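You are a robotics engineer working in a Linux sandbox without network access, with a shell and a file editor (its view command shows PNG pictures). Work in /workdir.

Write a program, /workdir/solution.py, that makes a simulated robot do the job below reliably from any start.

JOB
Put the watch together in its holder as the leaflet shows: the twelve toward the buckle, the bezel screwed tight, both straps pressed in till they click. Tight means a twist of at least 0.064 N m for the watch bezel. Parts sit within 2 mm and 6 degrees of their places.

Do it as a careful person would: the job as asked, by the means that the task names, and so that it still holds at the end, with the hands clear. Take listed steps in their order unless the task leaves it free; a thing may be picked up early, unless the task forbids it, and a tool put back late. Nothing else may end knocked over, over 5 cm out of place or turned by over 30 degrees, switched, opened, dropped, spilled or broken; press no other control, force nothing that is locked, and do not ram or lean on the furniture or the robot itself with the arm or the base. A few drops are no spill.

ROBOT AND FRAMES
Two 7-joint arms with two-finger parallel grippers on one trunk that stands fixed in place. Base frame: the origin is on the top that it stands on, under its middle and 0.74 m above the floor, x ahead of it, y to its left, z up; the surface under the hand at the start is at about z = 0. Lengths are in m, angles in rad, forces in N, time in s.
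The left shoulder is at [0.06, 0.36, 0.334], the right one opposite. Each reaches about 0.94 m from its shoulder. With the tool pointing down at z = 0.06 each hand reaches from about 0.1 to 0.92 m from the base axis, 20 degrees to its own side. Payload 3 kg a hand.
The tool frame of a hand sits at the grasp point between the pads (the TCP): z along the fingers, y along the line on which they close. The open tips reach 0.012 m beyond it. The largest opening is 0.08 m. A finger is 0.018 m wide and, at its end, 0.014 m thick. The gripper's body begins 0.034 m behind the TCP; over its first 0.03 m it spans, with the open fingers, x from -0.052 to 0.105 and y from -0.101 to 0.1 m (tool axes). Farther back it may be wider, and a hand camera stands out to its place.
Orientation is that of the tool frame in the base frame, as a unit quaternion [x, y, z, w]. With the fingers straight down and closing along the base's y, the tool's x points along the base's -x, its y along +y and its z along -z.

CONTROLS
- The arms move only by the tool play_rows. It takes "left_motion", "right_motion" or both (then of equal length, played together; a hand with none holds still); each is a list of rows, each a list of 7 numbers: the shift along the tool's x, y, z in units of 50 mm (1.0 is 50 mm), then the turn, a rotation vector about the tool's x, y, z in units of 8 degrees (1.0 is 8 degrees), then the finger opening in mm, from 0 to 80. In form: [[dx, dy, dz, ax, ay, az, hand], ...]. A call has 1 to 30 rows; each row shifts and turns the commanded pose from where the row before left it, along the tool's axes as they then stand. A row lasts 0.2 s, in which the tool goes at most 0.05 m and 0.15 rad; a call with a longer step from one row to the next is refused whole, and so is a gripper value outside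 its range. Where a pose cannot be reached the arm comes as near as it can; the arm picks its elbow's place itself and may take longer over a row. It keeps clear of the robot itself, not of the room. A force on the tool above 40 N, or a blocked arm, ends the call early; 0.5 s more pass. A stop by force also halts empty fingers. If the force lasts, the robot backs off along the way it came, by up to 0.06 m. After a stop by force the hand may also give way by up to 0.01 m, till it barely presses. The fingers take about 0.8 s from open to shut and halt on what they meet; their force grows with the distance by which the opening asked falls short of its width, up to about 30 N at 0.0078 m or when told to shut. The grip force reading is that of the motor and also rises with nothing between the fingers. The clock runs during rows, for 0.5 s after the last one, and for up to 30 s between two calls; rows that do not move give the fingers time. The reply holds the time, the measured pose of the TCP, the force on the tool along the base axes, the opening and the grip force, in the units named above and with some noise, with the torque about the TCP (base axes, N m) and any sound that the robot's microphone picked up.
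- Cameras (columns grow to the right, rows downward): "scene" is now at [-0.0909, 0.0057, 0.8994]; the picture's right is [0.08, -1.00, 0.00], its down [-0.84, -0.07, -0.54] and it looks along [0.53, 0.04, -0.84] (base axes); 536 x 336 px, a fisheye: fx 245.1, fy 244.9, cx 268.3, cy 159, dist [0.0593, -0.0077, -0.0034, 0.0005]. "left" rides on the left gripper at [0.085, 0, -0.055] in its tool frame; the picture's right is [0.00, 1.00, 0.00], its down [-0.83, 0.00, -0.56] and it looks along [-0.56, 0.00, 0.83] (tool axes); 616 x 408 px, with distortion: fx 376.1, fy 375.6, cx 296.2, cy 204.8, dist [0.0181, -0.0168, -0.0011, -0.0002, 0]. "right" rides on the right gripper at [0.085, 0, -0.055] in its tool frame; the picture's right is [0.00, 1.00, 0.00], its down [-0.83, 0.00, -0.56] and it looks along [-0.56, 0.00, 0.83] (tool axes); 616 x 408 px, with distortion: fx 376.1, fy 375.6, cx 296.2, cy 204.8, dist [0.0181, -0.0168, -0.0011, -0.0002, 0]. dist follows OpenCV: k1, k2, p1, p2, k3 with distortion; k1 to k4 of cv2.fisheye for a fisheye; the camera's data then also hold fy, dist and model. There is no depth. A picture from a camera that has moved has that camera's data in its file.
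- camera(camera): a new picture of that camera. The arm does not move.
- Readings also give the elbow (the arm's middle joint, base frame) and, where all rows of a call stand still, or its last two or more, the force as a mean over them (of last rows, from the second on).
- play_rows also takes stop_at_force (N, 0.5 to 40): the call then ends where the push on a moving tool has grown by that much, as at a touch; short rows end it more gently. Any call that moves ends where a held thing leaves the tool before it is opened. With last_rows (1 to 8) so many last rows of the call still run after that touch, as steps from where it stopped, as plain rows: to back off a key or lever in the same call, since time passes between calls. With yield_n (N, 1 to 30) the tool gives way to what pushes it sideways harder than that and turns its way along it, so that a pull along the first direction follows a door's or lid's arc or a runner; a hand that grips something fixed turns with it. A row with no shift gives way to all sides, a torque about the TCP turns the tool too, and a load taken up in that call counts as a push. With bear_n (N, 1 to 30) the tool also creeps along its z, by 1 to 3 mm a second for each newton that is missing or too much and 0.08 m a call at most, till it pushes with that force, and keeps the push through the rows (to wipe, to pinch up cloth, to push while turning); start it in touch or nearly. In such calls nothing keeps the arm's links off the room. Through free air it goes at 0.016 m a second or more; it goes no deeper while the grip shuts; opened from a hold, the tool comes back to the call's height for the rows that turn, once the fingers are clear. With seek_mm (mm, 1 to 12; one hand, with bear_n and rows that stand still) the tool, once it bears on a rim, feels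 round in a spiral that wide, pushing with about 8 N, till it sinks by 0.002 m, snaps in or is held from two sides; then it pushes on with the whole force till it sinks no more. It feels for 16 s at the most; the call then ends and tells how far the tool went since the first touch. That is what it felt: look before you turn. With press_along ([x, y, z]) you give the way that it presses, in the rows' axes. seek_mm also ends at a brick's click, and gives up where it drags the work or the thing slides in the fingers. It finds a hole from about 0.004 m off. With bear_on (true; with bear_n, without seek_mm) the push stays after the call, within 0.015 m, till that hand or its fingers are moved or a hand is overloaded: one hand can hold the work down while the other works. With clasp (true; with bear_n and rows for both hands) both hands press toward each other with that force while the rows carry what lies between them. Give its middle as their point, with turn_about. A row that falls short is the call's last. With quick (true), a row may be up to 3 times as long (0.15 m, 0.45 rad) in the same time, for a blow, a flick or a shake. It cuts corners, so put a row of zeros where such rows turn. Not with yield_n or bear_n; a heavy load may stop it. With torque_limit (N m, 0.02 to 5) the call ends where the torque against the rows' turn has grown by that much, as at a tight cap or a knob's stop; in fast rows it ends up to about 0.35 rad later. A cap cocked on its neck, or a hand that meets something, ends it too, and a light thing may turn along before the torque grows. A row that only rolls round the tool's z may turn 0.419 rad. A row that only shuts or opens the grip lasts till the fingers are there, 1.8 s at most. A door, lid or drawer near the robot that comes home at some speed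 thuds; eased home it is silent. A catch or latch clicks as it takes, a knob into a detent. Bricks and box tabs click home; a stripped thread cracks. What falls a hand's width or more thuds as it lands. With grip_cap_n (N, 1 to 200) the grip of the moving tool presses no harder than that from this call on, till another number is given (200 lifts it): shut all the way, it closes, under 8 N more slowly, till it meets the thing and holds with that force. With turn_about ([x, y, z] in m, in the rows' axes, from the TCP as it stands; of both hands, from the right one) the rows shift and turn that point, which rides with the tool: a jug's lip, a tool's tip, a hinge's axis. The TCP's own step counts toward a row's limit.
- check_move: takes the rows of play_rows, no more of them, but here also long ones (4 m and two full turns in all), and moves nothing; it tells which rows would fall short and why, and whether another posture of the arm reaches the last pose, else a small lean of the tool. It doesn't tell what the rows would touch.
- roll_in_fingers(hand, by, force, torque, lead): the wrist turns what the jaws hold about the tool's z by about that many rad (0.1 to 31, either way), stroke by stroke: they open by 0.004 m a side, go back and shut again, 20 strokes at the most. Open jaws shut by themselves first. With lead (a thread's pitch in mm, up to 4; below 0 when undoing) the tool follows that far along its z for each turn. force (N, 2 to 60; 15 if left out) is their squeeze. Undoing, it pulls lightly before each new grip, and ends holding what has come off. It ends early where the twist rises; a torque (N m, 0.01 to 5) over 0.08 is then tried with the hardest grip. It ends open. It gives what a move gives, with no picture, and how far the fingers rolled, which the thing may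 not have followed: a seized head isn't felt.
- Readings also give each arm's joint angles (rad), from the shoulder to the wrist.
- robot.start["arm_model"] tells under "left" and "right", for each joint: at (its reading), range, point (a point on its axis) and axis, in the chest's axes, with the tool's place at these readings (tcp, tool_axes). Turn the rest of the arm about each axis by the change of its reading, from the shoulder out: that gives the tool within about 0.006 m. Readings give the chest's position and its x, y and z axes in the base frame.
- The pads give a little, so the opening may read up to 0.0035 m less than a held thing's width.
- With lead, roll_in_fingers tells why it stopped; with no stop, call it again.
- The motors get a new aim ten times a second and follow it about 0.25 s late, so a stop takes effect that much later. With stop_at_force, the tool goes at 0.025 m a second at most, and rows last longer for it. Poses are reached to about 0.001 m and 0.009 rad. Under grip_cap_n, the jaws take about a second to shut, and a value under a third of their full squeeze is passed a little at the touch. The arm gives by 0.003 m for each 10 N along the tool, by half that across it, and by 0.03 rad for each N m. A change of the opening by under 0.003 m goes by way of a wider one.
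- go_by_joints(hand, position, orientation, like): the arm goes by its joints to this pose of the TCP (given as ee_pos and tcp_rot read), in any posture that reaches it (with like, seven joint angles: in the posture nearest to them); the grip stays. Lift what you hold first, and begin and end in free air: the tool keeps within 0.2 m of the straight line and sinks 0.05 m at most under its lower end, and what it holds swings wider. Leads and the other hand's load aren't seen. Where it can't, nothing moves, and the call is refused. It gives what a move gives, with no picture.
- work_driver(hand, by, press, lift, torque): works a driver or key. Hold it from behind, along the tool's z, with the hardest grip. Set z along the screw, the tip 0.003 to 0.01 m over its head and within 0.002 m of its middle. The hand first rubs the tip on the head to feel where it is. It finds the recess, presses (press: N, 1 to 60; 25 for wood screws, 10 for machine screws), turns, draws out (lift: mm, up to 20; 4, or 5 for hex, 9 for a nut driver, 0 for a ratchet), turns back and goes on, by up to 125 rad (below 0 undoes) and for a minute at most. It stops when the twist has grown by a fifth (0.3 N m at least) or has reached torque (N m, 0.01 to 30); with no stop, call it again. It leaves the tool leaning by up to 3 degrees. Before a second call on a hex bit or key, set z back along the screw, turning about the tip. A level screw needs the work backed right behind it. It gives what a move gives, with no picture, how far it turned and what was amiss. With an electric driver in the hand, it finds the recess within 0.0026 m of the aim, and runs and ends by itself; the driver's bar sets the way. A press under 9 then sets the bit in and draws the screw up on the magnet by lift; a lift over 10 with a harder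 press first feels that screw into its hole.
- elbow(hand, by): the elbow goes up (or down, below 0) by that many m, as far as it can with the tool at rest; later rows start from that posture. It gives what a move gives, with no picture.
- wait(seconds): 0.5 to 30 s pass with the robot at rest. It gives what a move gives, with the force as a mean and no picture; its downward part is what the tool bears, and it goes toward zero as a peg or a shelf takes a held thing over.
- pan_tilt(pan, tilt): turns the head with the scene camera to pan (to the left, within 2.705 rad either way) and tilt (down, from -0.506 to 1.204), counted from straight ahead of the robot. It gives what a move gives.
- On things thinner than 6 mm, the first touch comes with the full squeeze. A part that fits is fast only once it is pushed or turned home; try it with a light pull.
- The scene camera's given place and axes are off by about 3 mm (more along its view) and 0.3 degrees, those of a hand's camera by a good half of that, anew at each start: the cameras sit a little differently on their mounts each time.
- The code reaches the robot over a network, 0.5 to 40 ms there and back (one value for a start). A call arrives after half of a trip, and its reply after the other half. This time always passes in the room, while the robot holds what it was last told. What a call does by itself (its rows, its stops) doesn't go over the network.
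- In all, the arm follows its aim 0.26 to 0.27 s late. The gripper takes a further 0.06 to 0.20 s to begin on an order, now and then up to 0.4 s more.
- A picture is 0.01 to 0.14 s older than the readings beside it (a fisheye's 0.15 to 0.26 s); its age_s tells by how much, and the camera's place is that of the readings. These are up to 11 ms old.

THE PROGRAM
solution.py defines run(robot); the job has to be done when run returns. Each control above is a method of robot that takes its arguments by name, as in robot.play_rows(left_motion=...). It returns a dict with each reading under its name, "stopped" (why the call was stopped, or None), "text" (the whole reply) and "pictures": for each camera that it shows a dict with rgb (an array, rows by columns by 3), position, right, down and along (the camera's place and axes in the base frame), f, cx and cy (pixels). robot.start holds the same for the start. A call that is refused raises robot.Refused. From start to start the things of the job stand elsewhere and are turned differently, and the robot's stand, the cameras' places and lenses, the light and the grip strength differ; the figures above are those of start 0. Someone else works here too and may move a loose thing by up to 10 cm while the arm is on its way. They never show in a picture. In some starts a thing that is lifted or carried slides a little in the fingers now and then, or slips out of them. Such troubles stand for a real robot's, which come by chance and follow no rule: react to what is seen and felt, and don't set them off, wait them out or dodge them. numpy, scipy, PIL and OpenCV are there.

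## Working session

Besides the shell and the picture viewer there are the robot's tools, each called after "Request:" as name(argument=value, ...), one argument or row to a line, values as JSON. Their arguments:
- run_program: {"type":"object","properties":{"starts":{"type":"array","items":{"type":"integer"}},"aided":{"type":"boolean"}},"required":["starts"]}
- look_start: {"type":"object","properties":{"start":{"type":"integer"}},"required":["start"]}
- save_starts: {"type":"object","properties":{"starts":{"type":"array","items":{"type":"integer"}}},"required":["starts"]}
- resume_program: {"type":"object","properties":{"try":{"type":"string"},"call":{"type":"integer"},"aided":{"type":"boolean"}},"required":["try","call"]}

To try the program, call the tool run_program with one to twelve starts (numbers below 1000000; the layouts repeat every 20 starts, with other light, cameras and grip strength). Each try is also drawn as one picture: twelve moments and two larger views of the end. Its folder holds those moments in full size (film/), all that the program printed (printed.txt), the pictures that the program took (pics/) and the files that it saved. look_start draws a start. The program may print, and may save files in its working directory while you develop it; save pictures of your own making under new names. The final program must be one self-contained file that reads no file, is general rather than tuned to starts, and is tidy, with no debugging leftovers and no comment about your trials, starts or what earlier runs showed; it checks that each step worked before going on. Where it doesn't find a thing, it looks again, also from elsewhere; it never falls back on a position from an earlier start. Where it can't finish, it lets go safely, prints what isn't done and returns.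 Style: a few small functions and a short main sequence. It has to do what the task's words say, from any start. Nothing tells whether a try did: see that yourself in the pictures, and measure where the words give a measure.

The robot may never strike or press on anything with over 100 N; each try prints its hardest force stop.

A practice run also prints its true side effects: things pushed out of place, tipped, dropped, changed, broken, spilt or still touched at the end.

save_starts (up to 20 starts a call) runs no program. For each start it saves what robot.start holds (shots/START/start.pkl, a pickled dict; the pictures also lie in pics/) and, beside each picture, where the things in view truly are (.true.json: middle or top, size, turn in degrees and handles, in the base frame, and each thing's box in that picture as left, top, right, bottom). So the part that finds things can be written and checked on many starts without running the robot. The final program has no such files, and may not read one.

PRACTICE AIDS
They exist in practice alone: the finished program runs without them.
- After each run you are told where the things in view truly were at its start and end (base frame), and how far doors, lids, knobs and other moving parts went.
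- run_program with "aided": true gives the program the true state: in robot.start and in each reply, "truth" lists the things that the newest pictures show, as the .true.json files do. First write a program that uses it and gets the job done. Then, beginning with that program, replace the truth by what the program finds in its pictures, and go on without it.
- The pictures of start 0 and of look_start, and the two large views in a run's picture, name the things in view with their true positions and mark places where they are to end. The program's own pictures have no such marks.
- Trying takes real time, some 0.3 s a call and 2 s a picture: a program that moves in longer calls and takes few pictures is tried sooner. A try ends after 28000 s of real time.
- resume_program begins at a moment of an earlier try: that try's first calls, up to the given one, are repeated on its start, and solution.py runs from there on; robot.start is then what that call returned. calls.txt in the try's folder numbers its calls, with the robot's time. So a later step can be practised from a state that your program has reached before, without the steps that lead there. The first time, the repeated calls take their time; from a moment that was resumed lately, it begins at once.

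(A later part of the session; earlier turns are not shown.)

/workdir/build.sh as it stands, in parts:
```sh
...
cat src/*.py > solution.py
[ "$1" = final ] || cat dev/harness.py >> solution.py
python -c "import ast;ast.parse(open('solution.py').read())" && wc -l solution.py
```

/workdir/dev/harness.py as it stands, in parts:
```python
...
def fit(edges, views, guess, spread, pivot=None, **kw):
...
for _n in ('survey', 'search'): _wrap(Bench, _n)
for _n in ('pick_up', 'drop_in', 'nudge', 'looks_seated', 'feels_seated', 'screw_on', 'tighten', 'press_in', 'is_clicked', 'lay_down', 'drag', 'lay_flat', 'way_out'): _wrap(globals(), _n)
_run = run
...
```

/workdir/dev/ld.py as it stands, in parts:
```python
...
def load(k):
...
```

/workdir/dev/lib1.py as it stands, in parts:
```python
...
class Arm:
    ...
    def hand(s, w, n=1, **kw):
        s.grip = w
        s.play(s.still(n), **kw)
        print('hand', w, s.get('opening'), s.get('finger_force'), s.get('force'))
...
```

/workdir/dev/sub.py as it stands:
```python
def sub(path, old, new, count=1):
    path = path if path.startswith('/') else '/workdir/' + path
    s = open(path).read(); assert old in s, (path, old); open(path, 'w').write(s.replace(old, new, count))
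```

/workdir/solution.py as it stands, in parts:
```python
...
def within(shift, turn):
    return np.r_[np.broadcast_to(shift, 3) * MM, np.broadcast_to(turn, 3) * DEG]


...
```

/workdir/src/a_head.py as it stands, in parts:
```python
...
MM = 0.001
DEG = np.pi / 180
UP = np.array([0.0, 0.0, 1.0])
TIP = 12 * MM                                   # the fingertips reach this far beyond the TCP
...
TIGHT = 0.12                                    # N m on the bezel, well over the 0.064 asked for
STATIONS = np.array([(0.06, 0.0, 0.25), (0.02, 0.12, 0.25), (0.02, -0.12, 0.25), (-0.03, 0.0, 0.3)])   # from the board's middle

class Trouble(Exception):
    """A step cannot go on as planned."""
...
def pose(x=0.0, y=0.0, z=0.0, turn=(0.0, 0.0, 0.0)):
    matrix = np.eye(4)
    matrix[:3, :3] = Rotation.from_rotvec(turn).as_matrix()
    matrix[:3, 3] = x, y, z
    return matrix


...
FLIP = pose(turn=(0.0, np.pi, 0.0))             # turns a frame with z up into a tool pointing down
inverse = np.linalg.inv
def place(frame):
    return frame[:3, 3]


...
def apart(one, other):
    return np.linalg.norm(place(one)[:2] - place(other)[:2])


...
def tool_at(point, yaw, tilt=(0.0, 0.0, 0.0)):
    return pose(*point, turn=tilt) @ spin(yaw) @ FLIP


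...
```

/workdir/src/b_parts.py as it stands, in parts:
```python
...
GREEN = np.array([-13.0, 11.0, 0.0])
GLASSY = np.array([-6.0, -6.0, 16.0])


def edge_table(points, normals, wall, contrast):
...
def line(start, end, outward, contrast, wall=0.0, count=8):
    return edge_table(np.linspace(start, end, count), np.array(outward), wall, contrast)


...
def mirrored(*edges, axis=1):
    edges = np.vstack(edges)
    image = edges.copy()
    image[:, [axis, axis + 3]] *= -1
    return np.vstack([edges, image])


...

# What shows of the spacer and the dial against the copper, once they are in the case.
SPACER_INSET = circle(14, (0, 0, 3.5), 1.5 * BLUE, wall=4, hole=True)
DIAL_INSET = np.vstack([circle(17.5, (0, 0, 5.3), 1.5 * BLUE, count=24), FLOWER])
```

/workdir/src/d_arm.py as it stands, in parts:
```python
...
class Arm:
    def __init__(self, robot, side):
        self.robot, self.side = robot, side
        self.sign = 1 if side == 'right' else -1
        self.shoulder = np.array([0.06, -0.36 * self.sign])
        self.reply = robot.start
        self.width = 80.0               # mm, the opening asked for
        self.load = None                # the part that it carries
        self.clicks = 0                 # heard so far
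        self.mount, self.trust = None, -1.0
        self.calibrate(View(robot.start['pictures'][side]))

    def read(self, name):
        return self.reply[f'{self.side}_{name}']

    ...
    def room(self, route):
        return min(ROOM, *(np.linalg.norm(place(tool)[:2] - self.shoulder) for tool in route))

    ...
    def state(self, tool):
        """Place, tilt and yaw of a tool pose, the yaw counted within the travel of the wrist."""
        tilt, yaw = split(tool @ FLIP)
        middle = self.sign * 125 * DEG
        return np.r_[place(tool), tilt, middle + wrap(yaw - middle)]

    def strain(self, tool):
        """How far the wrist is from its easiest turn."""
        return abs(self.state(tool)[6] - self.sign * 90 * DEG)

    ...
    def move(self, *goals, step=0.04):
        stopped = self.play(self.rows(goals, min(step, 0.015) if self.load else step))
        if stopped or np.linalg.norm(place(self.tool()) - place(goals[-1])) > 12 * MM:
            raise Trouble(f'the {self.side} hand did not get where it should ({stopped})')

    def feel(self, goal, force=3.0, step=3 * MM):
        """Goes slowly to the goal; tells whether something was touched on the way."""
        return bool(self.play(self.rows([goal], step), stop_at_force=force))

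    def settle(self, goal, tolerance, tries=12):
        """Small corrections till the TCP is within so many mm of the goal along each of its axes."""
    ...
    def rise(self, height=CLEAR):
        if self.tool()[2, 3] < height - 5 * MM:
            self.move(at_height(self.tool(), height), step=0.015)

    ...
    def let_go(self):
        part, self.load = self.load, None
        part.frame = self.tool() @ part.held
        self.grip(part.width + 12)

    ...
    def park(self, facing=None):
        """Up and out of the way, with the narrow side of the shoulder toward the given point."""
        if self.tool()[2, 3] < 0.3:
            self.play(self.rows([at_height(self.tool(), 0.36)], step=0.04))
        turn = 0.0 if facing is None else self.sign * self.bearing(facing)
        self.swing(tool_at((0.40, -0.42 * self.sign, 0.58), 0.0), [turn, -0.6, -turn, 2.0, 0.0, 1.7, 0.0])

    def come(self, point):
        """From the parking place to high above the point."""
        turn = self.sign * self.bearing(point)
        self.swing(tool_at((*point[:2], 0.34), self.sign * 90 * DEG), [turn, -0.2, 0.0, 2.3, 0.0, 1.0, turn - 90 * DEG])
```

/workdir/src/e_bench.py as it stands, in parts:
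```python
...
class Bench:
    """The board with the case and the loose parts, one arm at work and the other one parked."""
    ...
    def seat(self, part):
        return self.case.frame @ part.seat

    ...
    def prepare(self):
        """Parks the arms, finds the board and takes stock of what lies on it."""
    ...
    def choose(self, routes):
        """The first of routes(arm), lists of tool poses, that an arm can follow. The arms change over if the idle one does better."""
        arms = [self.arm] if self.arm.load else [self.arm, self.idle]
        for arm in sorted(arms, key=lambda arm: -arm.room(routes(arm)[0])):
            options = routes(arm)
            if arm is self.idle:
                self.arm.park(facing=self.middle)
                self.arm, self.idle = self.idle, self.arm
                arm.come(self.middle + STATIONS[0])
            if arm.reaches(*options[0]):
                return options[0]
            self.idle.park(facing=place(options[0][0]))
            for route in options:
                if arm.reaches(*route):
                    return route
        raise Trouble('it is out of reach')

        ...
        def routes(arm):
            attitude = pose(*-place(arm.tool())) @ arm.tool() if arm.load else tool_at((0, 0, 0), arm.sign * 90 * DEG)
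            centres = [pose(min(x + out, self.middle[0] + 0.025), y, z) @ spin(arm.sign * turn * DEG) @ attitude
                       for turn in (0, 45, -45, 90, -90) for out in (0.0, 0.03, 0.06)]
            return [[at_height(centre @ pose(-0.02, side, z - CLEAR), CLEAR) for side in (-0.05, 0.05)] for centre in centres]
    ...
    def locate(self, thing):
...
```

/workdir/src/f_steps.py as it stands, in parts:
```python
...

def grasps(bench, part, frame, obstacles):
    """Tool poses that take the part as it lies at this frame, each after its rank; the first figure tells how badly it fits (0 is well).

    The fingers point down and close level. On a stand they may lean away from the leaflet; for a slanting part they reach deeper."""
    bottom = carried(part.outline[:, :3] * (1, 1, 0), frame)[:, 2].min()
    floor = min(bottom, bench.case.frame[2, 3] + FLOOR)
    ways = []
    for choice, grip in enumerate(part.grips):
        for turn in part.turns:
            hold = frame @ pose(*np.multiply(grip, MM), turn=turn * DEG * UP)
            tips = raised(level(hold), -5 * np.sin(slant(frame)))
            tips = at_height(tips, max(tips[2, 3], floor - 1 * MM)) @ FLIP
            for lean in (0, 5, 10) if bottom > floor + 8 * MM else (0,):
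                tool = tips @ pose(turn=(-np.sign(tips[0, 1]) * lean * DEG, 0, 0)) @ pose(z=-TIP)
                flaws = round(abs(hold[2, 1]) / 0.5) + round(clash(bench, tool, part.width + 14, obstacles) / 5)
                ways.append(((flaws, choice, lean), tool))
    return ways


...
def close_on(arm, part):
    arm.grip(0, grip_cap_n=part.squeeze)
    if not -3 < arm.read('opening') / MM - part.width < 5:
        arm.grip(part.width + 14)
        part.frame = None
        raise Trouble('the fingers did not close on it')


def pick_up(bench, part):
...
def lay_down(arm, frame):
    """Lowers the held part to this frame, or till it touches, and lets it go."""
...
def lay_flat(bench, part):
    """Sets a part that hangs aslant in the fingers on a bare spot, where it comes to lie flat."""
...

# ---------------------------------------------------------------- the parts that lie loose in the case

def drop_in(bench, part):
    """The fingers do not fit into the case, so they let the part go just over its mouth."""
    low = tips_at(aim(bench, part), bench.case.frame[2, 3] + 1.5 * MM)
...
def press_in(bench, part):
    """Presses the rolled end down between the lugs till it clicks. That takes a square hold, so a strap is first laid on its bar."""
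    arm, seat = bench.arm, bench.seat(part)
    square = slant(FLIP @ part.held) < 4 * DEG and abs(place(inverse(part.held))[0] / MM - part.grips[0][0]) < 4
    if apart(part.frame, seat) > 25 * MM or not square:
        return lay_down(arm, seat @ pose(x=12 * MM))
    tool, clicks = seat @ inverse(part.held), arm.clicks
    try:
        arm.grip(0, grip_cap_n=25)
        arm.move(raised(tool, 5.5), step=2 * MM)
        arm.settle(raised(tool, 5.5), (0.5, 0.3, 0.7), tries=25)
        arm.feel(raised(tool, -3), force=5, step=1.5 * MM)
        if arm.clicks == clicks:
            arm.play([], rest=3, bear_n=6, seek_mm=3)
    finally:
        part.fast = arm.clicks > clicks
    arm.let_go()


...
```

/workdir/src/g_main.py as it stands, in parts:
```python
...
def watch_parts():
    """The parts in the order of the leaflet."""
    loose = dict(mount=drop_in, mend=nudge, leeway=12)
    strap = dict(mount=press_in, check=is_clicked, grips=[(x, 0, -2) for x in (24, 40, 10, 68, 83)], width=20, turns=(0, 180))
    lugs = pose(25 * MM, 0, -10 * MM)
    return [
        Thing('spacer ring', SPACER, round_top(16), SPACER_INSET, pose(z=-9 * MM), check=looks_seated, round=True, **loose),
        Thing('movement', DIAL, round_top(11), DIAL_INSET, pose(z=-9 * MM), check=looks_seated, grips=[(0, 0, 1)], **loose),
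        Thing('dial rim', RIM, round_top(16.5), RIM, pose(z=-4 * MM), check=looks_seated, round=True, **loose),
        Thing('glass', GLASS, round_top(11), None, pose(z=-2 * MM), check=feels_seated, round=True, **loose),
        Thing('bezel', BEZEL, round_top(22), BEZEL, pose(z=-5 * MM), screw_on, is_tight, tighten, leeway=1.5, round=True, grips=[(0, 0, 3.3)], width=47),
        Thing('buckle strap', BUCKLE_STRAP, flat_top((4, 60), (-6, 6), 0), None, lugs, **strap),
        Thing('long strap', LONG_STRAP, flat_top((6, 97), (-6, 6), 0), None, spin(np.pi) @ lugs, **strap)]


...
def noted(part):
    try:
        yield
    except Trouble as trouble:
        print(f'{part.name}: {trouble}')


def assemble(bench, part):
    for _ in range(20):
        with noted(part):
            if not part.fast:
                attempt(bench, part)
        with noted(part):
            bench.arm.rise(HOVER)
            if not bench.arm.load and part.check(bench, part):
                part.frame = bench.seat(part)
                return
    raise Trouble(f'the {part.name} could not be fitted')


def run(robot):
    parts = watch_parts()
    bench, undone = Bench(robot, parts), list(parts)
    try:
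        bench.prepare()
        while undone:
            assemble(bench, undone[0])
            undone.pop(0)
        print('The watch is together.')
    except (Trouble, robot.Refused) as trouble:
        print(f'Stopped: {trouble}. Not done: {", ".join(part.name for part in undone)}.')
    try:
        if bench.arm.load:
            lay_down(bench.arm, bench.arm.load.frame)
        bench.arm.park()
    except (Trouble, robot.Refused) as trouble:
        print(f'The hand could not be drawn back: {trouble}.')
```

View /workdir/pics/z.png

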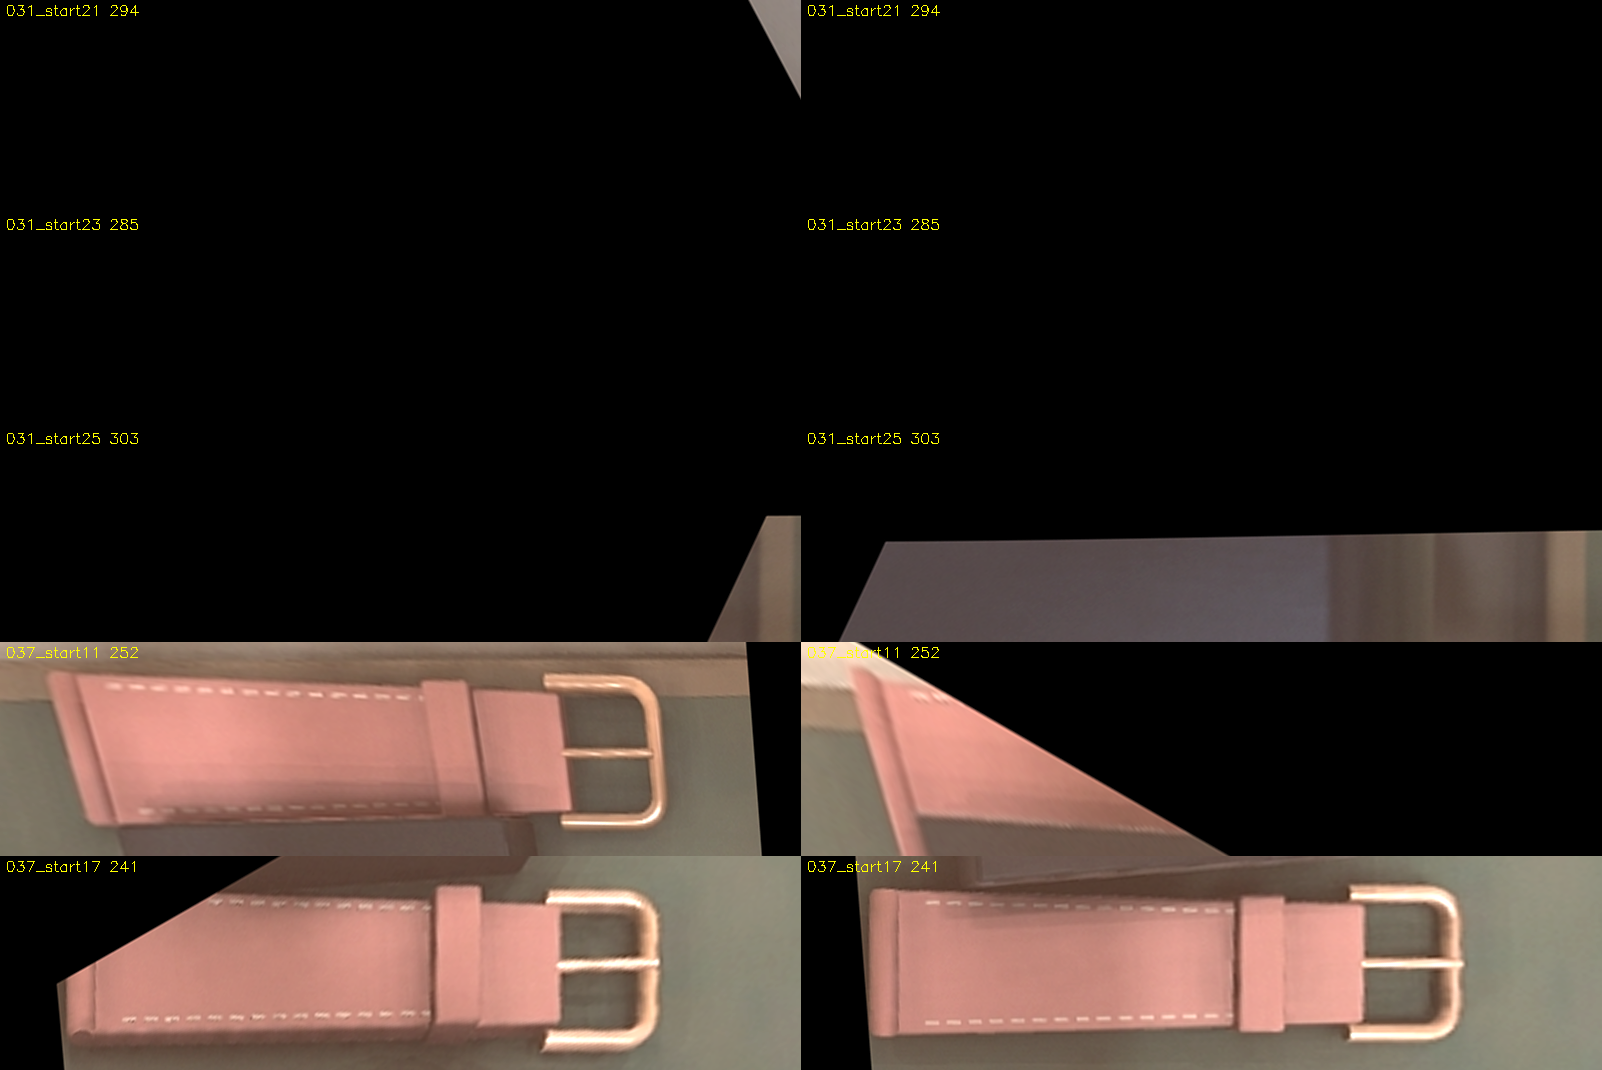

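```bash
cd /workdir/dev; cp -r ../src src_v3; python - <<'EOF'
from sub import sub
sub('src/b_parts.py', "GLASSY = np.array([-6.0, -6.0, 16.0])\n", "GLASSY = np.array([-6.0, -6.0, 16.0])\nTHREAD = np.array([-4.0, 6.0, 6.0])\n")
sub('src/b_parts.py', "\n# What shows of the spacer", "STITCHES = mirrored(line((9, 8.4, 2.5), (53, 7.5, 2.5), (0, -1, 0), THREAD, count=40))      # on a strap's upper side only\n\n# What shows of the spacer")
sub('src/a_head.py', "STATIONS =", "MEETING = np.array([0.33, 0.0, 0.2])            # where the two hands face each other\nSTATIONS =")
sub('src/d_arm.py', "        self.clicks = 0                 # heard so far\n", "        self.clicks = 0                 # heard so far\n        self.misses = 0                 # moves that fell short with the present part\n")
sub('src/d_arm.py', "> 12 * MM:\n            raise", "> 12 * MM:\n            self.misses += 1\n            raise")
sub('src/e_bench.py', "key=lambda arm: -arm.room(routes(arm)[0])):", "key=lambda arm: (arm.misses, -arm.room(routes(arm)[0]))):")
sub('src/g_main.py', "def assemble(bench, part):\n", "def assemble(bench, part):\n    bench.arm.misses = bench.idle.misses = 0\n")
sub('src/g_main.py', "            lay_down(bench.arm, bench.arm.load.frame)\n", "            lay_flat(bench, bench.arm.load)\n")
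sub('src/g_main.py', "(x, 0, -2) for x", "(x, 0, -4) for x")
sub('src/f_steps.py', '''def grasps(bench, part, frame, obstacles):''', '''def grasps(bench, part, frame, obstacles):''')
sub('src/f_steps.py', '''

# ---------------------------------------------------------------- the parts that lie loose in the case
''', '''

def take_over(bench, part):
    """The idle hand takes a strap from behind, clear of the fingers that hold it, and is the working one from then on."""
    giver, taker = bench.arm, bench.idle
    frame = giver.tool() @ part.held @ pose(z=2.5 * MM, turn=(np.pi, 0, 0))
    holds = [pose(*np.multiply(grip, MM), turn=turn * DEG * UP) @ FLIP @ pose(z=-TIP) for grip in part.grips for turn in part.turns]
    tool = frame @ min(holds, key=lambda hold: (abs(place(inverse(giver.tool()) @ frame @ hold)[0]) < 26 * MM,
                                                taker.strain(bench.seat(part) @ hold)))
    taker.width = part.width + 20
    taker.move(tool @ pose(z=-0.06), tool @ pose(z=-0.03))
    if taker.feel(tool):
        raise Trouble('the hands are in each other\\'s way')
    taker.settle(tool, (1.0, 0.5, 1.0))
    close_on(taker, part)
    giver.let_go()
    part.frame, part.held, taker.load = None, inverse(taker.tool()) @ frame, part
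    bench.arm, bench.idle = taker, giver


def turn_over(bench, part):
    """Turns a strap face up by passing it from hand to hand."""
    arm = bench.arm
    arm.rise(MEETING[2])
    arm.move(tool_at(MEETING, np.pi, tilt=(arm.sign * 90 * DEG, 0, 0)))
    bench.idle.come(MEETING + (0, arm.sign * 0.2, 0))
    try:
        take_over(bench, part)
    finally:
        for arm in (bench.idle, bench.arm):
            arm.move(arm.tool() @ pose(z=-0.08))
            arm.move(tool_at(place(arm.tool()), arm.state(arm.tool())[6]))
        bench.idle.park()


# ---------------------------------------------------------------- the parts that lie loose in the case
''')
sub('src/f_steps.py', '''    if apart(part.frame, seat) > 25 * MM or not square:
''', '''    on_bar = part.frame is not None and apart(part.frame, seat) < 25 * MM
    if on_bar and fit(STITCHES, bench.views, part.frame, within((0, 0.4, 0.4), (1, 0, 0.3)), rounds=10)[1] < 0.25:
        return turn_over(bench, part)
    if not (on_bar and square):
''')
sub('dev/harness.py', "'lay_flat', 'way_out')", "'lay_flat', 'way_out', 'turn_over', 'take_over')")
EOF
cat > exp_turn.py <<'EOF'

# ======== experiment: turn a strap face down, then let the program put it right
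def _run(robot):
    parts = watch_parts(); bench = Bench(robot, parts); bench.prepare()
    for part in parts[5:]:
        for k in range(4):
            with noted(part):
                if not bench.arm.load: bench.locate(part); pick_up(bench, part)
                turn_over(bench, part); press_in(bench, part); bench.arm.rise()
                break
        assemble(bench, part)
    bench.arm.park()
EOF
cd ..; ./build.sh; cat dev/exp_turn.py >> solution.py
```

```text
1089 solution.py
```

Request:
run_program(
  starts=[60,64],
  aided=true,
)

```text
start 60: the program crashed; ended at 129 s after 53 calls; force stops 2, the hardest at 47 N; side effects: wa buckle strap is still touched; picture: runs/049_start60/film.png
truly, at the start (base frame, m): watch movement middle [0.303, 0.1, 0.026], turned -115.0 degrees; watch bezel middle [0.243, -0.168, 0.027], turned -90.0 degrees; buckle strap middle [0.367, -0.113, 0.024], turned -90.0 degrees; long watch strap middle [0.367, 0.111, 0.023], turned -90.0 degrees; watch leaflet middle [0.549, -0.047, 0.133], turned -81.0 degrees; cloth basket middle [0.423, -0.5, 0.04], turned -90.0 degrees; purple display cloth middle [0.487, -0.548, 0.034]; pink polishing cloth middle [0.341, -0.484, 0.04]
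truly, at the end (base frame, m): movement spacer ring middle [0.243, 0.165, 0.025], turned -90.0 degrees; buckle strap middle [0.325, -0.003, 0.166], turned -167.0 degrees; open watch case middle [0.236, 0.0, 0.035], turned -90.0 degrees; watch board middle [0.288, 0.0, 0.018], turned -90.0 degrees; watch leaflet middle [0.549, -0.047, 0.133], turned -81.0 degrees
ht hand): the force on the tool passed its limit at 41 N (the readings are from after the stop) (hand on the other arm); the commanded pose is now the measured one)
buckle strap: it slipped out of the fingers
calls 53 robot s 129 real s 170
Traceback (most recent call last):
  File "solution.py", line 1085, in run
    try: _run(_Spy(robot))
         ~~~~^^^^^^^^^^^^^
  File "solution.py", line 1100, in _run
    assemble(bench, part)
    ~~~~~~~~^^^^^^^^^^^^^
  File "solution.py", line 988, in assemble
    attempt(bench, part)
    ~~~~~~~^^^^^^^^^^^^^
  File "solution.py", line 962, in attempt
    if nearly_seated() or not bench.locate(part) or nearly_seated():
                              ~~~~~~~~~~~~^^^^^^
  File "solution.py", line 610, in locate
    if self.confirm(thing, guess):
       ~~~~~~~~~~~~^^^^^^^^^^^^^^
  File "solution.py", line 584, in confirm
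    views = self.close_up(thing, guess)
  File "solution.py", line 565, in close_up
    return self.pictures(routes)
           ~~~~~~~~~~~~~^^^^^^^^
  File "solution.py", line 545, in pictures
    for tool in self.choose(routes):
                ~~~~~~~~~~~^^^^^^^^
  File "solution.py", line 536, in choose
    self.idle.park(facing=place(options[0][0]))
    ~~~~~~~~~~~~~~^^^^^^^^^^^^^^^^^^^^^^^^^^^^^
  File "solution.py", line 441, in park
    self.swing(tool_at((0.40, -0.42 * self.sign, 0.58), 0.0), [turn, -0.6, -turn, 2.0, 0.0, 1.7, 0.0])
    ~~~~~~~~~~^^^^^^^^^^^^^^^^^^^^^^^^^^^^^^^^^^^^^^^^^^^^^^^^^^^^^^^^^^^^^^^^^^^^^^^^^^^^^^^^^^^^^^^^
  File "solution.py", line 430, in swing
    self.reply = self.robot.go_by_joints(
                 ~~~~~~~~~~~~~~~~~~~~~~~^
  File "solution.py", line 1029, in call
    out = getattr(s._r, k)(**kw)
Refused: it found no way there; nothing moved

start 64: the program crashed; ended at 231 s after 179 calls; force stops 0; side effects: wa long strap is still touched; picture: runs/049_start64/film.png
truly, at the start (base frame, m): watch movement middle [0.203, 0.15, 0.026], turned -115.0 degrees; watch bezel middle [0.143, -0.118, 0.027], turned -90.0 degrees; buckle strap middle [0.267, -0.063, 0.024], turned -90.0 degrees; long watch strap middle [0.267, 0.161, 0.023], turned -90.0 degrees; watch leaflet middle [0.436, 0.111, 0.133], turned -83.0 degrees
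truly, at the end (base frame, m): watch movement middle [0.203, 0.15, 0.026], turned -115.0 degrees; watch glass middle [0.213, 0.05, 0.024], turned -90.0 degrees; watch bezel middle [0.143, -0.118, 0.027], turned -90.0 degrees; buckle strap middle [0.138, -0.021, 0.034], turned -91.0 degrees; long watch strap middle [0.3, 0.114, 0.185], turned -120.0 degrees; watch leaflet middle [0.436, 0.111, 0.133], turned -83.0 degrees; watch board middle [0.188, 0.05, 0.018], turned -90.0 degrees; open watch case middle [0.136, 0.049, 0.035], turned -90.0 degrees
where it should (None)
buckle strap: the right hand did not get where it should (None)
buckle strap: the right hand did not get where it should (None)
buckle strap: the right hand did not get where it should (None)
buckle strap: the right hand did not get where it should (None)
buckle strap: the right hand did not get where it should (None)
buckle strap: the right hand did not get where it should (None)
long strap: the left hand did not get where it should (None)
long strap: the left hand did not get where it should (None)
long strap: the left hand did not get where it should (None)
long strap: the left hand did not get where it should (None)
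long strap: the left hand did not get where it should (None)
long strap: the left hand did not get where it should (None)
long strap: the left hand did not get where it should (None)
long strap: the left hand did not get where it should (None)
long strap: the left hand did not get where it should (None)
long strap: the left hand did not get where it should (None)
long strap: the left hand did not get where it should (None)
long strap: the left hand did not get where it should (None)
long strap: the left hand did not get where it should (None)
long strap: the left hand did not get where it should (None)
long strap: the left hand did not get where it should (None)
long strap: the left hand did not get where it should (None)
long strap: the left hand did not get where it should (None)
long strap: the left hand did not get where it should (None)
long strap: the left hand did not get where it should (None)
long strap: the left hand did not get where it should (None)
long strap: the left hand did not get where it should (None)
long strap: the left hand did not get where it should (None)
long strap: the left hand did not get where it should (None)
long strap: the left hand did not get where it should (None)
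calls 179 robot s 231 real s 308
Traceback (most recent call last):
  File "solution.py", line 1085, in run
    try: _run(_Spy(robot))
         ~~~~^^^^^^^^^^^^^
  File "solution.py", line 1100, in _run
    assemble(bench, part)
    ~~~~~~~~^^^^^^^^^^^^^
  File "solution.py", line 994, in assemble
    raise Trouble(f'the {part.name} could not be fitted')
<run_path>.Trouble: the long strap could not be fitted
```

```bash
cd /workdir; awk '/turn_over/{f=1} f' runs/049_start60/log.txt | cut -c1-330 | head -40; echo; awk '/turn_over/{f=1} f' runs/049_start64/log.txt | cut -c1-300 | head -50
```

```text
[ 29   70s] > turn_over buckle strap
[ 30   73s]         truth buckle strap [ 368. -113.  197.  -90.    1.]
[ 31   77s]         truth buckle strap [ 350.    4.  200.    0.   84.]
[ 31   77s] > come
[ 32   79s] > take_over buckle strap
[ 34   87s]     feel left 1 calls, err [ 0.9 -1.   0.1] at [ 372.3   13.8  199.5   84.4    0.3  180. ] 
[ 36   89s]     settle left 2 calls, err [ 0.8  0.4  0.1] at [ 372.4   13.7  198.1   84.4    0.3  180. ] 
[ 37   91s]     grip 0 0.0236 10.1 [0.4, -0.4, 1.1] [0.0, 0.0, 0.02] left [ 1.3  0.3 -0.8  2.7  2.1  1.8 -1.3]
[ 38   92s]     grip 32 0.0323 0.1 [-0.5, 0.6, -1.3] [-0.04, 0.0, 0.0] right [ 2.1 -1.7 -2.1  2.9 -0.5 -0.3 -3.2]
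[ 39   93s]     play_rows stopped in row 3 (right hand): the arm was blocked (arm near the robot's body) HEARD None [329.5 -55.6 200.4] [-0.6, 1.4, -0.2] [-0.01, 0.02, -0.03] 0.0323 [ 1.8 -1.7 -2.2  2.9 -0.6 -0.1 -3.2]
[ 39   93s] > turn_over buckle strap
[ 40   99s]     TEXT play_rows None ["left hand out of reach, approached as far as the arm can: row 26 (row 26: the arm would meet the robot's body; short by 0.002 m and 0.122 rad)", 'stops so far: 1']
[ 40   99s]         truth buckle strap [ 356.   -8.  193. -180.   91.]
[ 40   99s] > come
[ 41  103s]     TEXT go_by_joints None ['stops so far: 1']
[ 41  103s] > take_over buckle strap
[ 42  108s]     TEXT play_rows None ['stops so far: 1']
[ 43  111s]     TEXT play_rows None ['stops so far: 1']
[ 43  111s]     feel right 1 calls, err [ 0.2  0.3  0.1] at [375.8 -11.4 188.1  89.8  -0.1 -15.4] 
[ 43  111s]     settle right 0 calls, err [ 0.2  0.3  0.1] at [375.8 -11.4 188.1  89.8  -0.1 -15.4] 
[ 44  113s]     TEXT play_rows None ['stops so far: 1']
[ 44  113s]     grip 0 0.0203 10.1 [0.0, 0.8, 0.6] [0.01, -0.03, 0.01] right [ 1.1  0.3 -0.7  2.7  2.1  1.6 -1. ]
[ 45  114s]     TEXT play_rows None ['stops so far: 1']
[ 45  114s]     grip 32 0.0312 0.1 [-0.2, 0.2, 0.3] [0.01, 0.02, 0.02] left [ 2.1  1.  -1.3  2.9  2.8  2.1 -3.6]
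[ 46  115s]     TEXT play_rows None ["left hand out of reach, approached as far as the arm can: row 1 (row 1: the arm would meet the robot's body; short by 0.039 m and 0.0 rad)", 'stops so far: 1']
[ 46  115s] > turn_over buckle strap
[ 47  116s]     TEXT play_rows None ['stops so far: 1']
[ 47  116s]         truth buckle strap [ 354.   -8.  202. -180.   91.]
[ 48  119s]     TEXT play_rows stopped in row 15 (right hand): the force on the tool passed its limit at 41 N (the readings are from after the stop) (hand on the other arm); the commanded pose is now the measured one ['the left upper arm leant on something, up to 29 N', 'stops so far: 2, the hardest at 41 N', 'stopped in row 15 
[ 48  119s]     play_rows stopped in row 15 (right hand): the force on the tool passed its limit at 41 N (the readin HEARD None [370.6  -9.9 210.3] [-0.3, -0.9, -0.2] [0.02, 0.04, 0.02] 0.0317 [ 1.2  0.2 -0.7  2.7  2.1  1.6 -2.5]
[ 48  119s]         truth buckle strap [339.  -7. 178. 178.  90.]
[ 48  119s] > turn_over buckle strap
[ 49  123s]     TEXT play_rows None ['right hand out of reach, approached as far as the arm can: row 14 (row 14: the arm would meet the other arm; short by 0.002 m and 0.07 rad)', 'stops so far: 2, the hardest at 41 N']
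[ 49  123s]         truth buckle strap [ 336.   -6.  176. -179.   90.]
[ 50  128s]     TEXT play_rows None ['stops so far: 2, the hardest at 41 N']
[ 50  128s]         truth buckle strap [ 333.   -4.  168. -178.   91.]
[ 50  128s]     grip 32 0.028 0.0 [18.2, -3.7, 24.7] [-0.07, 0.1, -0.03] right [ 2.1  0.9 -1.4  2.9  2.7  2.  -3.6]
[ 51  128s]     CHECK ['right_motion'] right hand would fall short: row 3, 4, 5 (row 3: the arm would meet the other arm; short by 0.02 m and 0.314 rad; another posture of the arm reaches the last pose)
[ 52  129s]     TEXT play_rows stopped in row 2 (left hand): the force on the tool passed its limit at 47 N (the readings are from after the stop); the commanded pose is now the measured one ['the left upper arm leant on something, up to 5 N', 'stops so far: 3, the hardest at 47 N', 'stopped in row 2 (left hand): the force on th
[ 52  129s]     play_rows stopped in row 2 (left hand): the force on the tool passed its limit at 47 N (the readings HEARD None [ 311.9    5.4  194.3] [-12.8, 1.6, -0.2] [0.05, -0.01, -0.08] 0.0377 [ 2.2  1.  -1.3  2.9  2.7  2.1 -3.6]

[ 43   72s] > turn_over buckle strap
[ 44   75s]         truth buckle strap [267. -63. 195. -91.   1.]
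[ 45   80s]         truth buckle strap [ 305.    6.  200.    0.   85.]
[ 45   80s] > come
[ 46   82s] > take_over buckle strap
[ 47   85s]     TEXT play_rows None ['left hand out of reach, approached as far as the arm can: row 12 (row 12: joint 4 at its end (1 is at the shoulder); short by 0.006 m and 0.052 rad)']
[ 48   86s]     TEXT play_rows None ['left hand out of reach, approached as far as the arm can: row 1 (row 1: joint 4 at its end (1 is at the shoulder); short by 0.032 m and 0.0 rad)']
[ 48   86s] > turn_over buckle strap
[ 49   87s]         truth buckle strap [ 307.    5.  201.    0.   85.]
[ 49   87s] > come
[ 50   90s] > take_over buckle strap
[ 51   93s]     TEXT play_rows None ['left hand out of reach, approached as far as the arm can: row 13 (row 13: joint 4 at its end (1 is at the shoulder); short by 0.011 m and 0.122 rad)']
[ 52   94s]     TEXT play_rows None ['left hand out of reach, approached as far as the arm can: row 1 (row 1: joint 4 at its end (1 is at the shoulder); short by 0.031 m and 0.0 rad)']
[ 52   94s] > turn_over buckle strap
[ 53   95s] > come
[ 54   98s] > take_over buckle strap
[ 55  101s]     TEXT play_rows None ['left hand out of reach, approached as far as the arm can: row 12 (row 12: joint 4 at its end (1 is at the shoulder); short by 0.006 m and 0.052 rad)']
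[ 56  102s]     TEXT play_rows None ['left hand out of reach, approached as far as the arm can: row 1 (row 1: joint 4 at its end (1 is at the shoulder); short by 0.03 m and 0.0 rad)']
[ 56  102s] > turn_over buckle strap
[ 57  103s] > come
[ 58  106s] > take_over buckle strap
[ 59  109s]     TEXT play_rows None ['left hand out of reach, approached as far as the arm can: row 13 (row 13: joint 4 at its end (1 is at the shoulder); short by 0.01 m and 0.122 rad)']
[ 59  109s]         truth buckle strap [ 306.    6.  199.    0.   84.]
[ 60  110s]     TEXT play_rows None ['left hand out of reach, approached as far as the arm can: row 1 (row 1: joint 4 at its end (1 is at the shoulder); short by 0.031 m and 0.0 rad)']
[ 60  110s] > press_in buckle strap
[ 60  110s] > lay_down
[ 61  112s]     TEXT play_rows None ['right hand out of reach, approached as far as the arm can: row 6 (row 6: joint 4, 6 at its end (1 is at the shoulder); short by 0.01 m and 0.087 rad)']
[ 61  112s]         truth buckle strap [255.  -6. 174. -10.  61.]
[ 61  112s] > press_in buckle strap
[ 61  112s] > lay_down
[ 62  113s]     TEXT play_rows None ['right hand out of reach, approached as far as the arm can: row 2 (row 2: joint 4, 6 at its end (1 is at the shoulder); short by 0.014 m and 0.122 rad)']
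[ 62  113s]         truth buckle strap [247.  -9. 168. -14.  56.]
[ 62  113s] > press_in buckle strap
[ 62  113s] > lay_down
[ 63  114s]     TEXT play_rows None ['right hand out of reach, approached as far as the arm can: row 1 (row 1: joint 4, 6 at its end (1 is at the shoulder); short by 0.008 m and 0.052 rad)']
[ 63  114s]         truth buckle strap [245.  -9. 166. -16.  54.]
[ 63  114s] > press_in buckle strap
[ 63  114s] > lay_down
[ 64  115s]     TEXT play_rows None ['right hand out of reach, approached as far as the arm can: row 1 (row 1: joint 4, 6 at its end (1 is at the shoulder); short by 0.007 m and 0.052 rad)']
[ 64  115s]         truth buckle strap [243. -10. 164. -19.  52.]
[ 64  115s] > press_in buckle strap
[ 64  115s] > lay_down
[ 65  116s]     TEXT play_rows None ['right hand out of reach, approached as far as the arm can: row 1 (row 1: joint 4, 6 at its end (1 is at the shoulder); short by 0.008 m and 0.052 rad)']
[ 65  116s]         truth buckle strap [240. -10. 160. -21.  50.]
[ 65  116s] > press_in buckle strap
[ 65  116s] > lay_down
[ 66  116s]     TEXT play_rows None ['right hand out of reach, approached as far as the arm can: row 1 (row 1: joint 4, 6 at its end (1 is at the shoulder); short by 0.008 m and 0.052 rad)']
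[ 66  116s]         truth buckle strap [237. -10. 157. -24.  47.]
[ 66  116s] > press_in buckle strap
[ 66  116s] > lay_down
```

View /workdir/runs/049_start60/film.png

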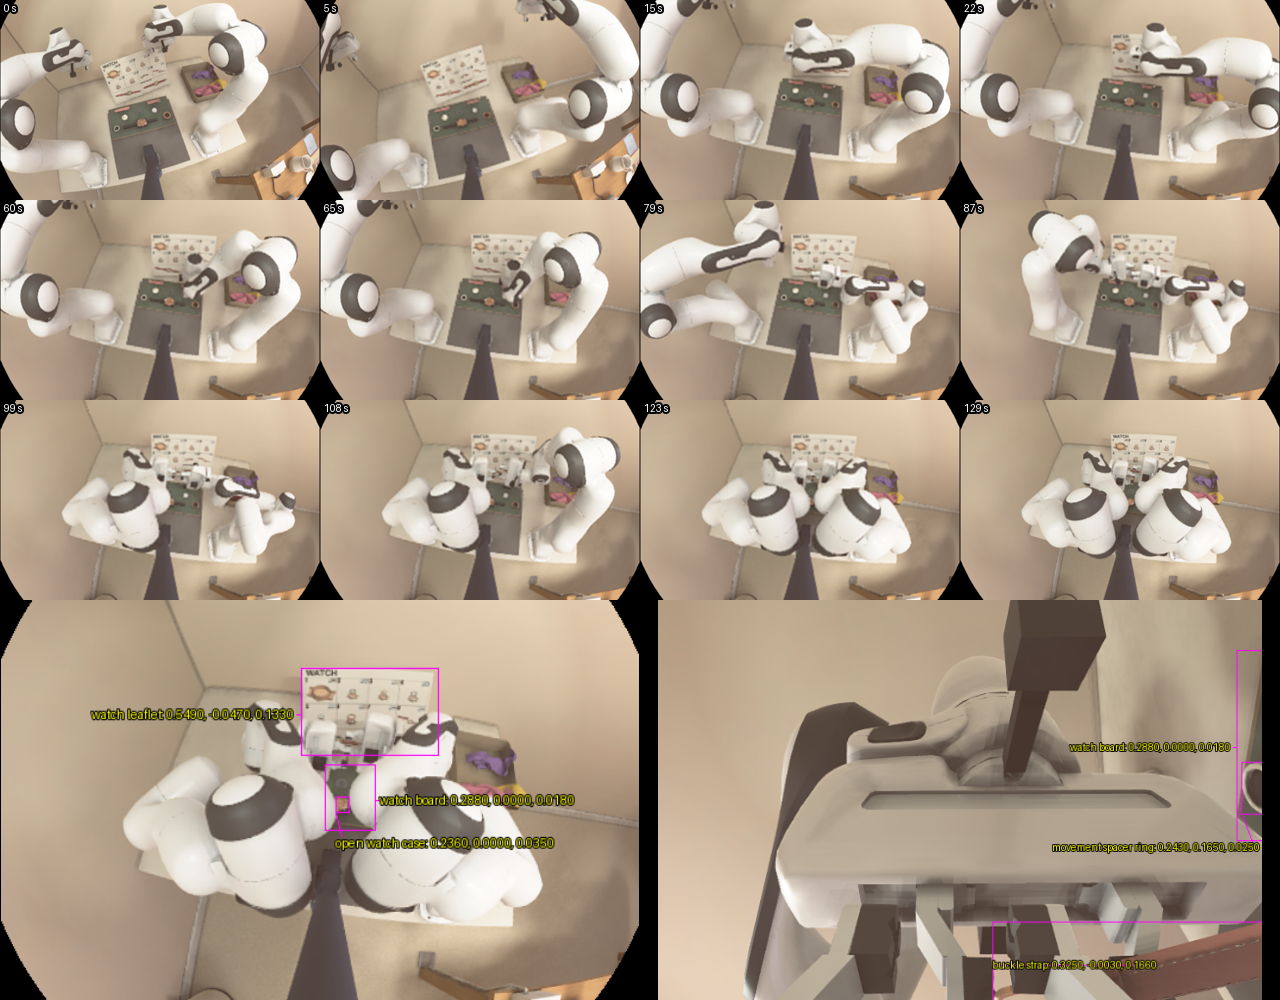

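```bash
cd /workdir/dev; cat > kin.py <<'EOF'
from ld import *
from scipy.optimize import least_squares
S0=pickle.load(open('/workdir/shots/8/start.pkl','rb')); AM=S0['arm_model']
def fk(side,q):
    m=AM[side]; J=m['joints'] if 'joints' in m else m
    T=np.eye(4); pts=[]
    for j,a in zip(J,q):
        p=np.array(j['point']); ax=np.array(j['axis'],float); ax/=np.linalg.norm(ax)
        pts.append((T@[*p,1])[:3]+[0,0,0.334])
        T=T@pose(*p)@pose(turn=ax*(a-j['at']))@pose(*-p)
    F=np.eye(4); F[:3,:3]=np.array(m['tool_axes']).T; F[:3,3]=m['tcp']
    return pose(z=0.334)@T@F, np.array(pts)
def ik(side,goal,q0,w=0.002):
    J=AM[side]['joints']; lo,hi=np.array([j['range'] for j in J]).T
    def r(q):
        F,_=fk(side,q); d=inverse(goal)@F
        return np.r_[place(d)*10,Rotation.from_matrix(d[:3,:3]).as_rotvec()*2,w*(q-q0)]
    s=least_squares(r,np.clip(q0,lo+.01,hi-.01),bounds=(lo,hi)); return s.x,np.abs(s.fun[:6]).max()
if __name__=='__main__':
    print(AM['right'].keys() if isinstance(AM['right'],dict) else AM['right'])
    for j in AM['right']['joints']: print(j)
    for j in AM['left']['joints']: print(j['range'])
    print(fk('right',[1.1,0.3,-0.7,2.7,2.1,1.6,-1.]))
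    for yaw in (0,90,180):
      for x,z in ((0.33,0.2),(0.37,0.2),(0.33,0.4),(0.33,0.5),(0.33,0.6),(0.38,0.4),(0.42,0.4),(0.46,0.42)):
        o=[]
        for back in (0,0.08):
            q,e=ik('right',tool_at((x,-back,z),yaw*DEG,(90*DEG,0,0)),np.array([0.9,0.3,-0.7,2.4,2.1,1.6,-1-yaw*DEG]))
            o+=[q,round(e,2),fk('right',q)[1][3]]
        print(yaw,x,z,*o)
EOF
python kin.py
```

```text
dict_keys(['at', 'range', 'point', 'axis', 'slides', 'tcp', 'tool_axes'])Traceback (most recent call last):
  File "/workdir/dev/kin.py", line 21, in <module>
    for j in AM['right']['joints']: print(j)
             ~~~~~~~~~~~^^^^^^^^^^
KeyError: 'joints'
```

```bash
cd /workdir/dev; python - <<'EOF'
s=open('kin.py').read()
s=s.replace("def fk(side,q):","for m in AM.values():\n    if isinstance(m,dict) and 'at' in m: m['joints']=[{k:m[k][i] for k in ('at','range','point','axis')} for i in range(7)]\ndef fk(side,q):")
open('kin.py','w').write(s)
EOF
python kin.py
```

```text
dict_keys(['at', 'range', 'point', 'axis', 'slides', 'tcp', 'tool_axes', 'joints'])
{'at': 0.51679, 'range': [-2.86234, 2.86234], 'point': [0.06, -0.36, 0.0], 'axis': [0.0, 0.0, 1.0]}
{'at': 0.33667, 'range': [-1.72788, 1.72788], 'point': [0.06, -0.36, 0.0], 'axis': [-0.4941, 0.8694, 0.0]}
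{'at': 0.08692, 'range': [-2.86234, 2.86234], 'point': [0.1508, -0.3084, 0.2983], 'axis': [0.2872, 0.1632, 0.9439]}
{'at': 1.6263, 'range': [0.10472, 3.03687], 'point': [0.2147, -0.2639, 0.2711], 'axis': [-0.5635, 0.8256, 0.0287]}
{'at': -0.03107, 'range': [-2.86234, 2.86234], 'point': [0.5327, -0.0443, 0.2011], 'axis': [0.7574, 0.5302, -0.381]}
{'at': 1.18002, 'range': [-0.57596, 3.12414], 'point': [0.5327, -0.0443, 0.2011], 'axis': [-0.5735, 0.8192, 0.0]}
{'at': 0.61087, 'range': [-3.64774, 2.07694], 'point': [0.6048, 0.0061, 0.0941], 'axis': [0.0, -0.0001, -1.0]}
[-2.86234, 2.86234]
[-1.72788, 1.72788]
[-2.86234, 2.86234]
[0.10472, 3.03687]
[-2.86234, 2.86234]
[-0.57596, 3.12414]
[-3.64774, 2.07694]
(array([[-0.95,  0.29,  0.09,  0.39],
       [ 0.09,  0.01,  1.  , -0.04],
       [ 0.29,  0.96, -0.03,  0.17],
       [ 0.  ,  0.  ,  0.  ,  1.  ]]), array([[ 0.06, -0.36,  0.33],
       [ 0.06, -0.36,  0.33],
       [ 0.1 , -0.28,  0.64],
       [ 0.18, -0.25,  0.62],
       [ 0.35, -0.24,  0.27],
       [ 0.35, -0.24,  0.27],
       [ 0.38, -0.14,  0.18]]))
0 0.33 0.2 [ 1.1   0.14 -0.54  2.78  2.13  1.5  -1.33] 0.0 [ 0.15 -0.28  0.64] [ 0.96  0.08 -0.67  2.87  1.87  1.56 -1.36] 0.0 [ 0.15 -0.32  0.64]
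0 0.37 0.2 [ 1.07  0.21 -0.57  2.68  2.09  1.53 -1.27] 0.0 [ 0.16 -0.26  0.63] [ 0.95  0.17 -0.69  2.77  1.86  1.61 -1.31] 0.0 [ 0.17 -0.3   0.64]
0 0.33 0.4 [ 0.93 -0.54 -0.27  2.79  1.97  0.98 -0.86] 0.0 [ 0.02 -0.45  0.65] [ 0.68 -0.72 -0.3   2.92  1.72  1.1  -0.73] 0.0 [-0.04 -0.47  0.62]
0 0.33 0.5 [ 0.87 -0.69 -0.15  2.68  1.86  0.86 -0.57] 0.0 [-0.02 -0.47  0.63] [ 0.62 -0.87 -0.18  2.81  1.65  1.05 -0.43] 0.0 [-0.08 -0.48  0.6 ]
0 0.33 0.6 [ 0.79 -0.74 -0.06  2.52  1.72  0.84 -0.28] 0.0 [-0.04 -0.47  0.62] [ 0.57 -0.9  -0.11  2.63  1.57  1.06 -0.18] 0.0 [-0.1  -0.47  0.59]
0 0.38 0.4 [ 0.92 -0.4  -0.36  2.67  1.9   1.06 -0.85] 0.0 [ 0.05 -0.42  0.65] [ 0.71 -0.54 -0.39  2.78  1.68  1.17 -0.77] 0.0 [ 0.01 -0.45  0.64]
0 0.42 0.4 [ 0.93 -0.29 -0.43  2.57  1.86  1.12 -0.83] 0.0 [ 0.08 -0.4   0.66] [ 0.75 -0.4  -0.47  2.67  1.66  1.22 -0.78] 0.0 [ 0.04 -0.43  0.65]
0 0.46 0.42 [ 0.94 -0.22 -0.48  2.45  1.81  1.15 -0.76] 0.0 [ 0.09 -0.38  0.66] [ 0.78 -0.32 -0.52  2.54  1.64  1.26 -0.72] 0.0 [ 0.07 -0.41  0.66]
90 0.33 0.2 [ 1.1   0.14 -0.54  2.78  2.13  1.5  -2.9 ] 0.0 [ 0.15 -0.28  0.64] [ 0.96  0.08 -0.67  2.87  1.87  1.56 -2.93] 0.0 [ 0.15 -0.32  0.64]
90 0.37 0.2 [ 1.07  0.21 -0.57  2.68  2.09  1.53 -2.84] 0.0 [ 0.16 -0.26  0.63] [ 0.95  0.17 -0.69  2.77  1.86  1.61 -2.88] 0.0 [ 0.17 -0.3   0.64]
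90 0.33 0.4 [ 0.93 -0.54 -0.27  2.79  1.97  0.98 -2.44] 0.0 [ 0.02 -0.45  0.65] [ 0.68 -0.72 -0.3   2.92  1.72  1.1  -2.31] 0.0 [-0.04 -0.47  0.62]
90 0.33 0.5 [ 0.87 -0.69 -0.15  2.68  1.86  0.86 -2.14] 0.0 [-0.02 -0.47  0.63] [ 0.62 -0.87 -0.18  2.81  1.65  1.05 -2.  ] 0.0 [-0.08 -0.48  0.6 ]
90 0.33 0.6 [ 0.79 -0.74 -0.06  2.52  1.72  0.84 -1.85] 0.0 [-0.04 -0.47  0.62] [ 0.57 -0.9  -0.11  2.63  1.57  1.06 -1.75] 0.0 [-0.1  -0.47  0.59]
90 0.38 0.4 [ 0.92 -0.4  -0.36  2.67  1.9   1.06 -2.42] 0.0 [ 0.05 -0.42  0.65] [ 0.71 -0.54 -0.39  2.78  1.68  1.17 -2.34] 0.0 [ 0.01 -0.45  0.64]
90 0.42 0.4 [ 0.93 -0.29 -0.43  2.57  1.86  1.12 -2.4 ] 0.0 [ 0.08 -0.4   0.66] [ 0.75 -0.4  -0.47  2.67  1.66  1.22 -2.35] 0.0 [ 0.04 -0.43  0.65]
90 0.46 0.42 [ 0.94 -0.22 -0.48  2.45  1.81  1.15 -2.33] 0.0 [ 0.09 -0.38  0.66] [ 0.78 -0.32 -0.52  2.54  1.64  1.26 -2.29] 0.0 [ 0.07 -0.41  0.66]
180 0.33 0.2 [-0.9  -1.17  1.79  2.88  2.86  2.11 -3.65] 0.14 [-0.06 -0.08  0.44] [ 1.66 -1.61 -2.01  3.    0.07  0.05 -3.65] 0.0 [ 0.16 -0.67  0.29]
180 0.37 0.2 [-1.05 -1.21  1.82  2.78  2.86  2.16 -3.65] 0.1 [-0.02 -0.06  0.43] [ 1.71 -1.61 -1.94  2.89  0.14  0.11 -3.65] 0.0 [ 0.18 -0.66  0.29]
180 0.33 0.4 [-0.34 -0.88  0.9   2.86  2.28  1.66 -3.65] 0.0 [-0.12 -0.23  0.58] [ 1.61 -1.43 -1.03  2.97  1.06  0.12 -3.65] 0.0 [ 0.14 -0.66  0.42]
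180 0.33 0.5 [ 0.53 -0.69  0.11  2.69  1.92  1.05 -3.65] 0.0 [-0.06 -0.42  0.63] [ 0.62 -0.87 -0.18  2.81  1.65  1.05 -3.57] 0.0 [-0.08 -0.48  0.6 ]
180 0.33 0.6 [ 0.79 -0.74 -0.06  2.52  1.72  0.84 -3.42] 0.0 [-0.04 -0.47  0.62] [ 0.57 -0.9  -0.11  2.63  1.57  1.06 -3.32] 0.0 [-0.1  -0.47  0.59]
180 0.38 0.4 [-0.63 -0.84  1.05  2.74  2.28  1.78 -3.65] 0.0 [-0.07 -0.18  0.58] [ 1.65 -1.33 -1.13  2.84  0.99  0.22 -3.65] 0.0 [ 0.16 -0.65  0.44]
180 0.42 0.4 [-0.83 -0.81  1.17  2.64  2.28  1.84 -3.65] 0.0 [-0.02 -0.16  0.57] [ 1.69 -1.26 -1.19  2.73  0.95  0.3  -3.65] 0.0 [ 0.17 -0.64  0.46]
180 0.46 0.42 [-0.95 -0.72  1.21  2.51  2.21  1.81 -3.65] 0.0 [ 0.01 -0.16  0.59] [ 1.71 -1.12 -1.2   2.59  1.01  0.43 -3.65] 0.0 [ 0.17 -0.62  0.5 ]
```

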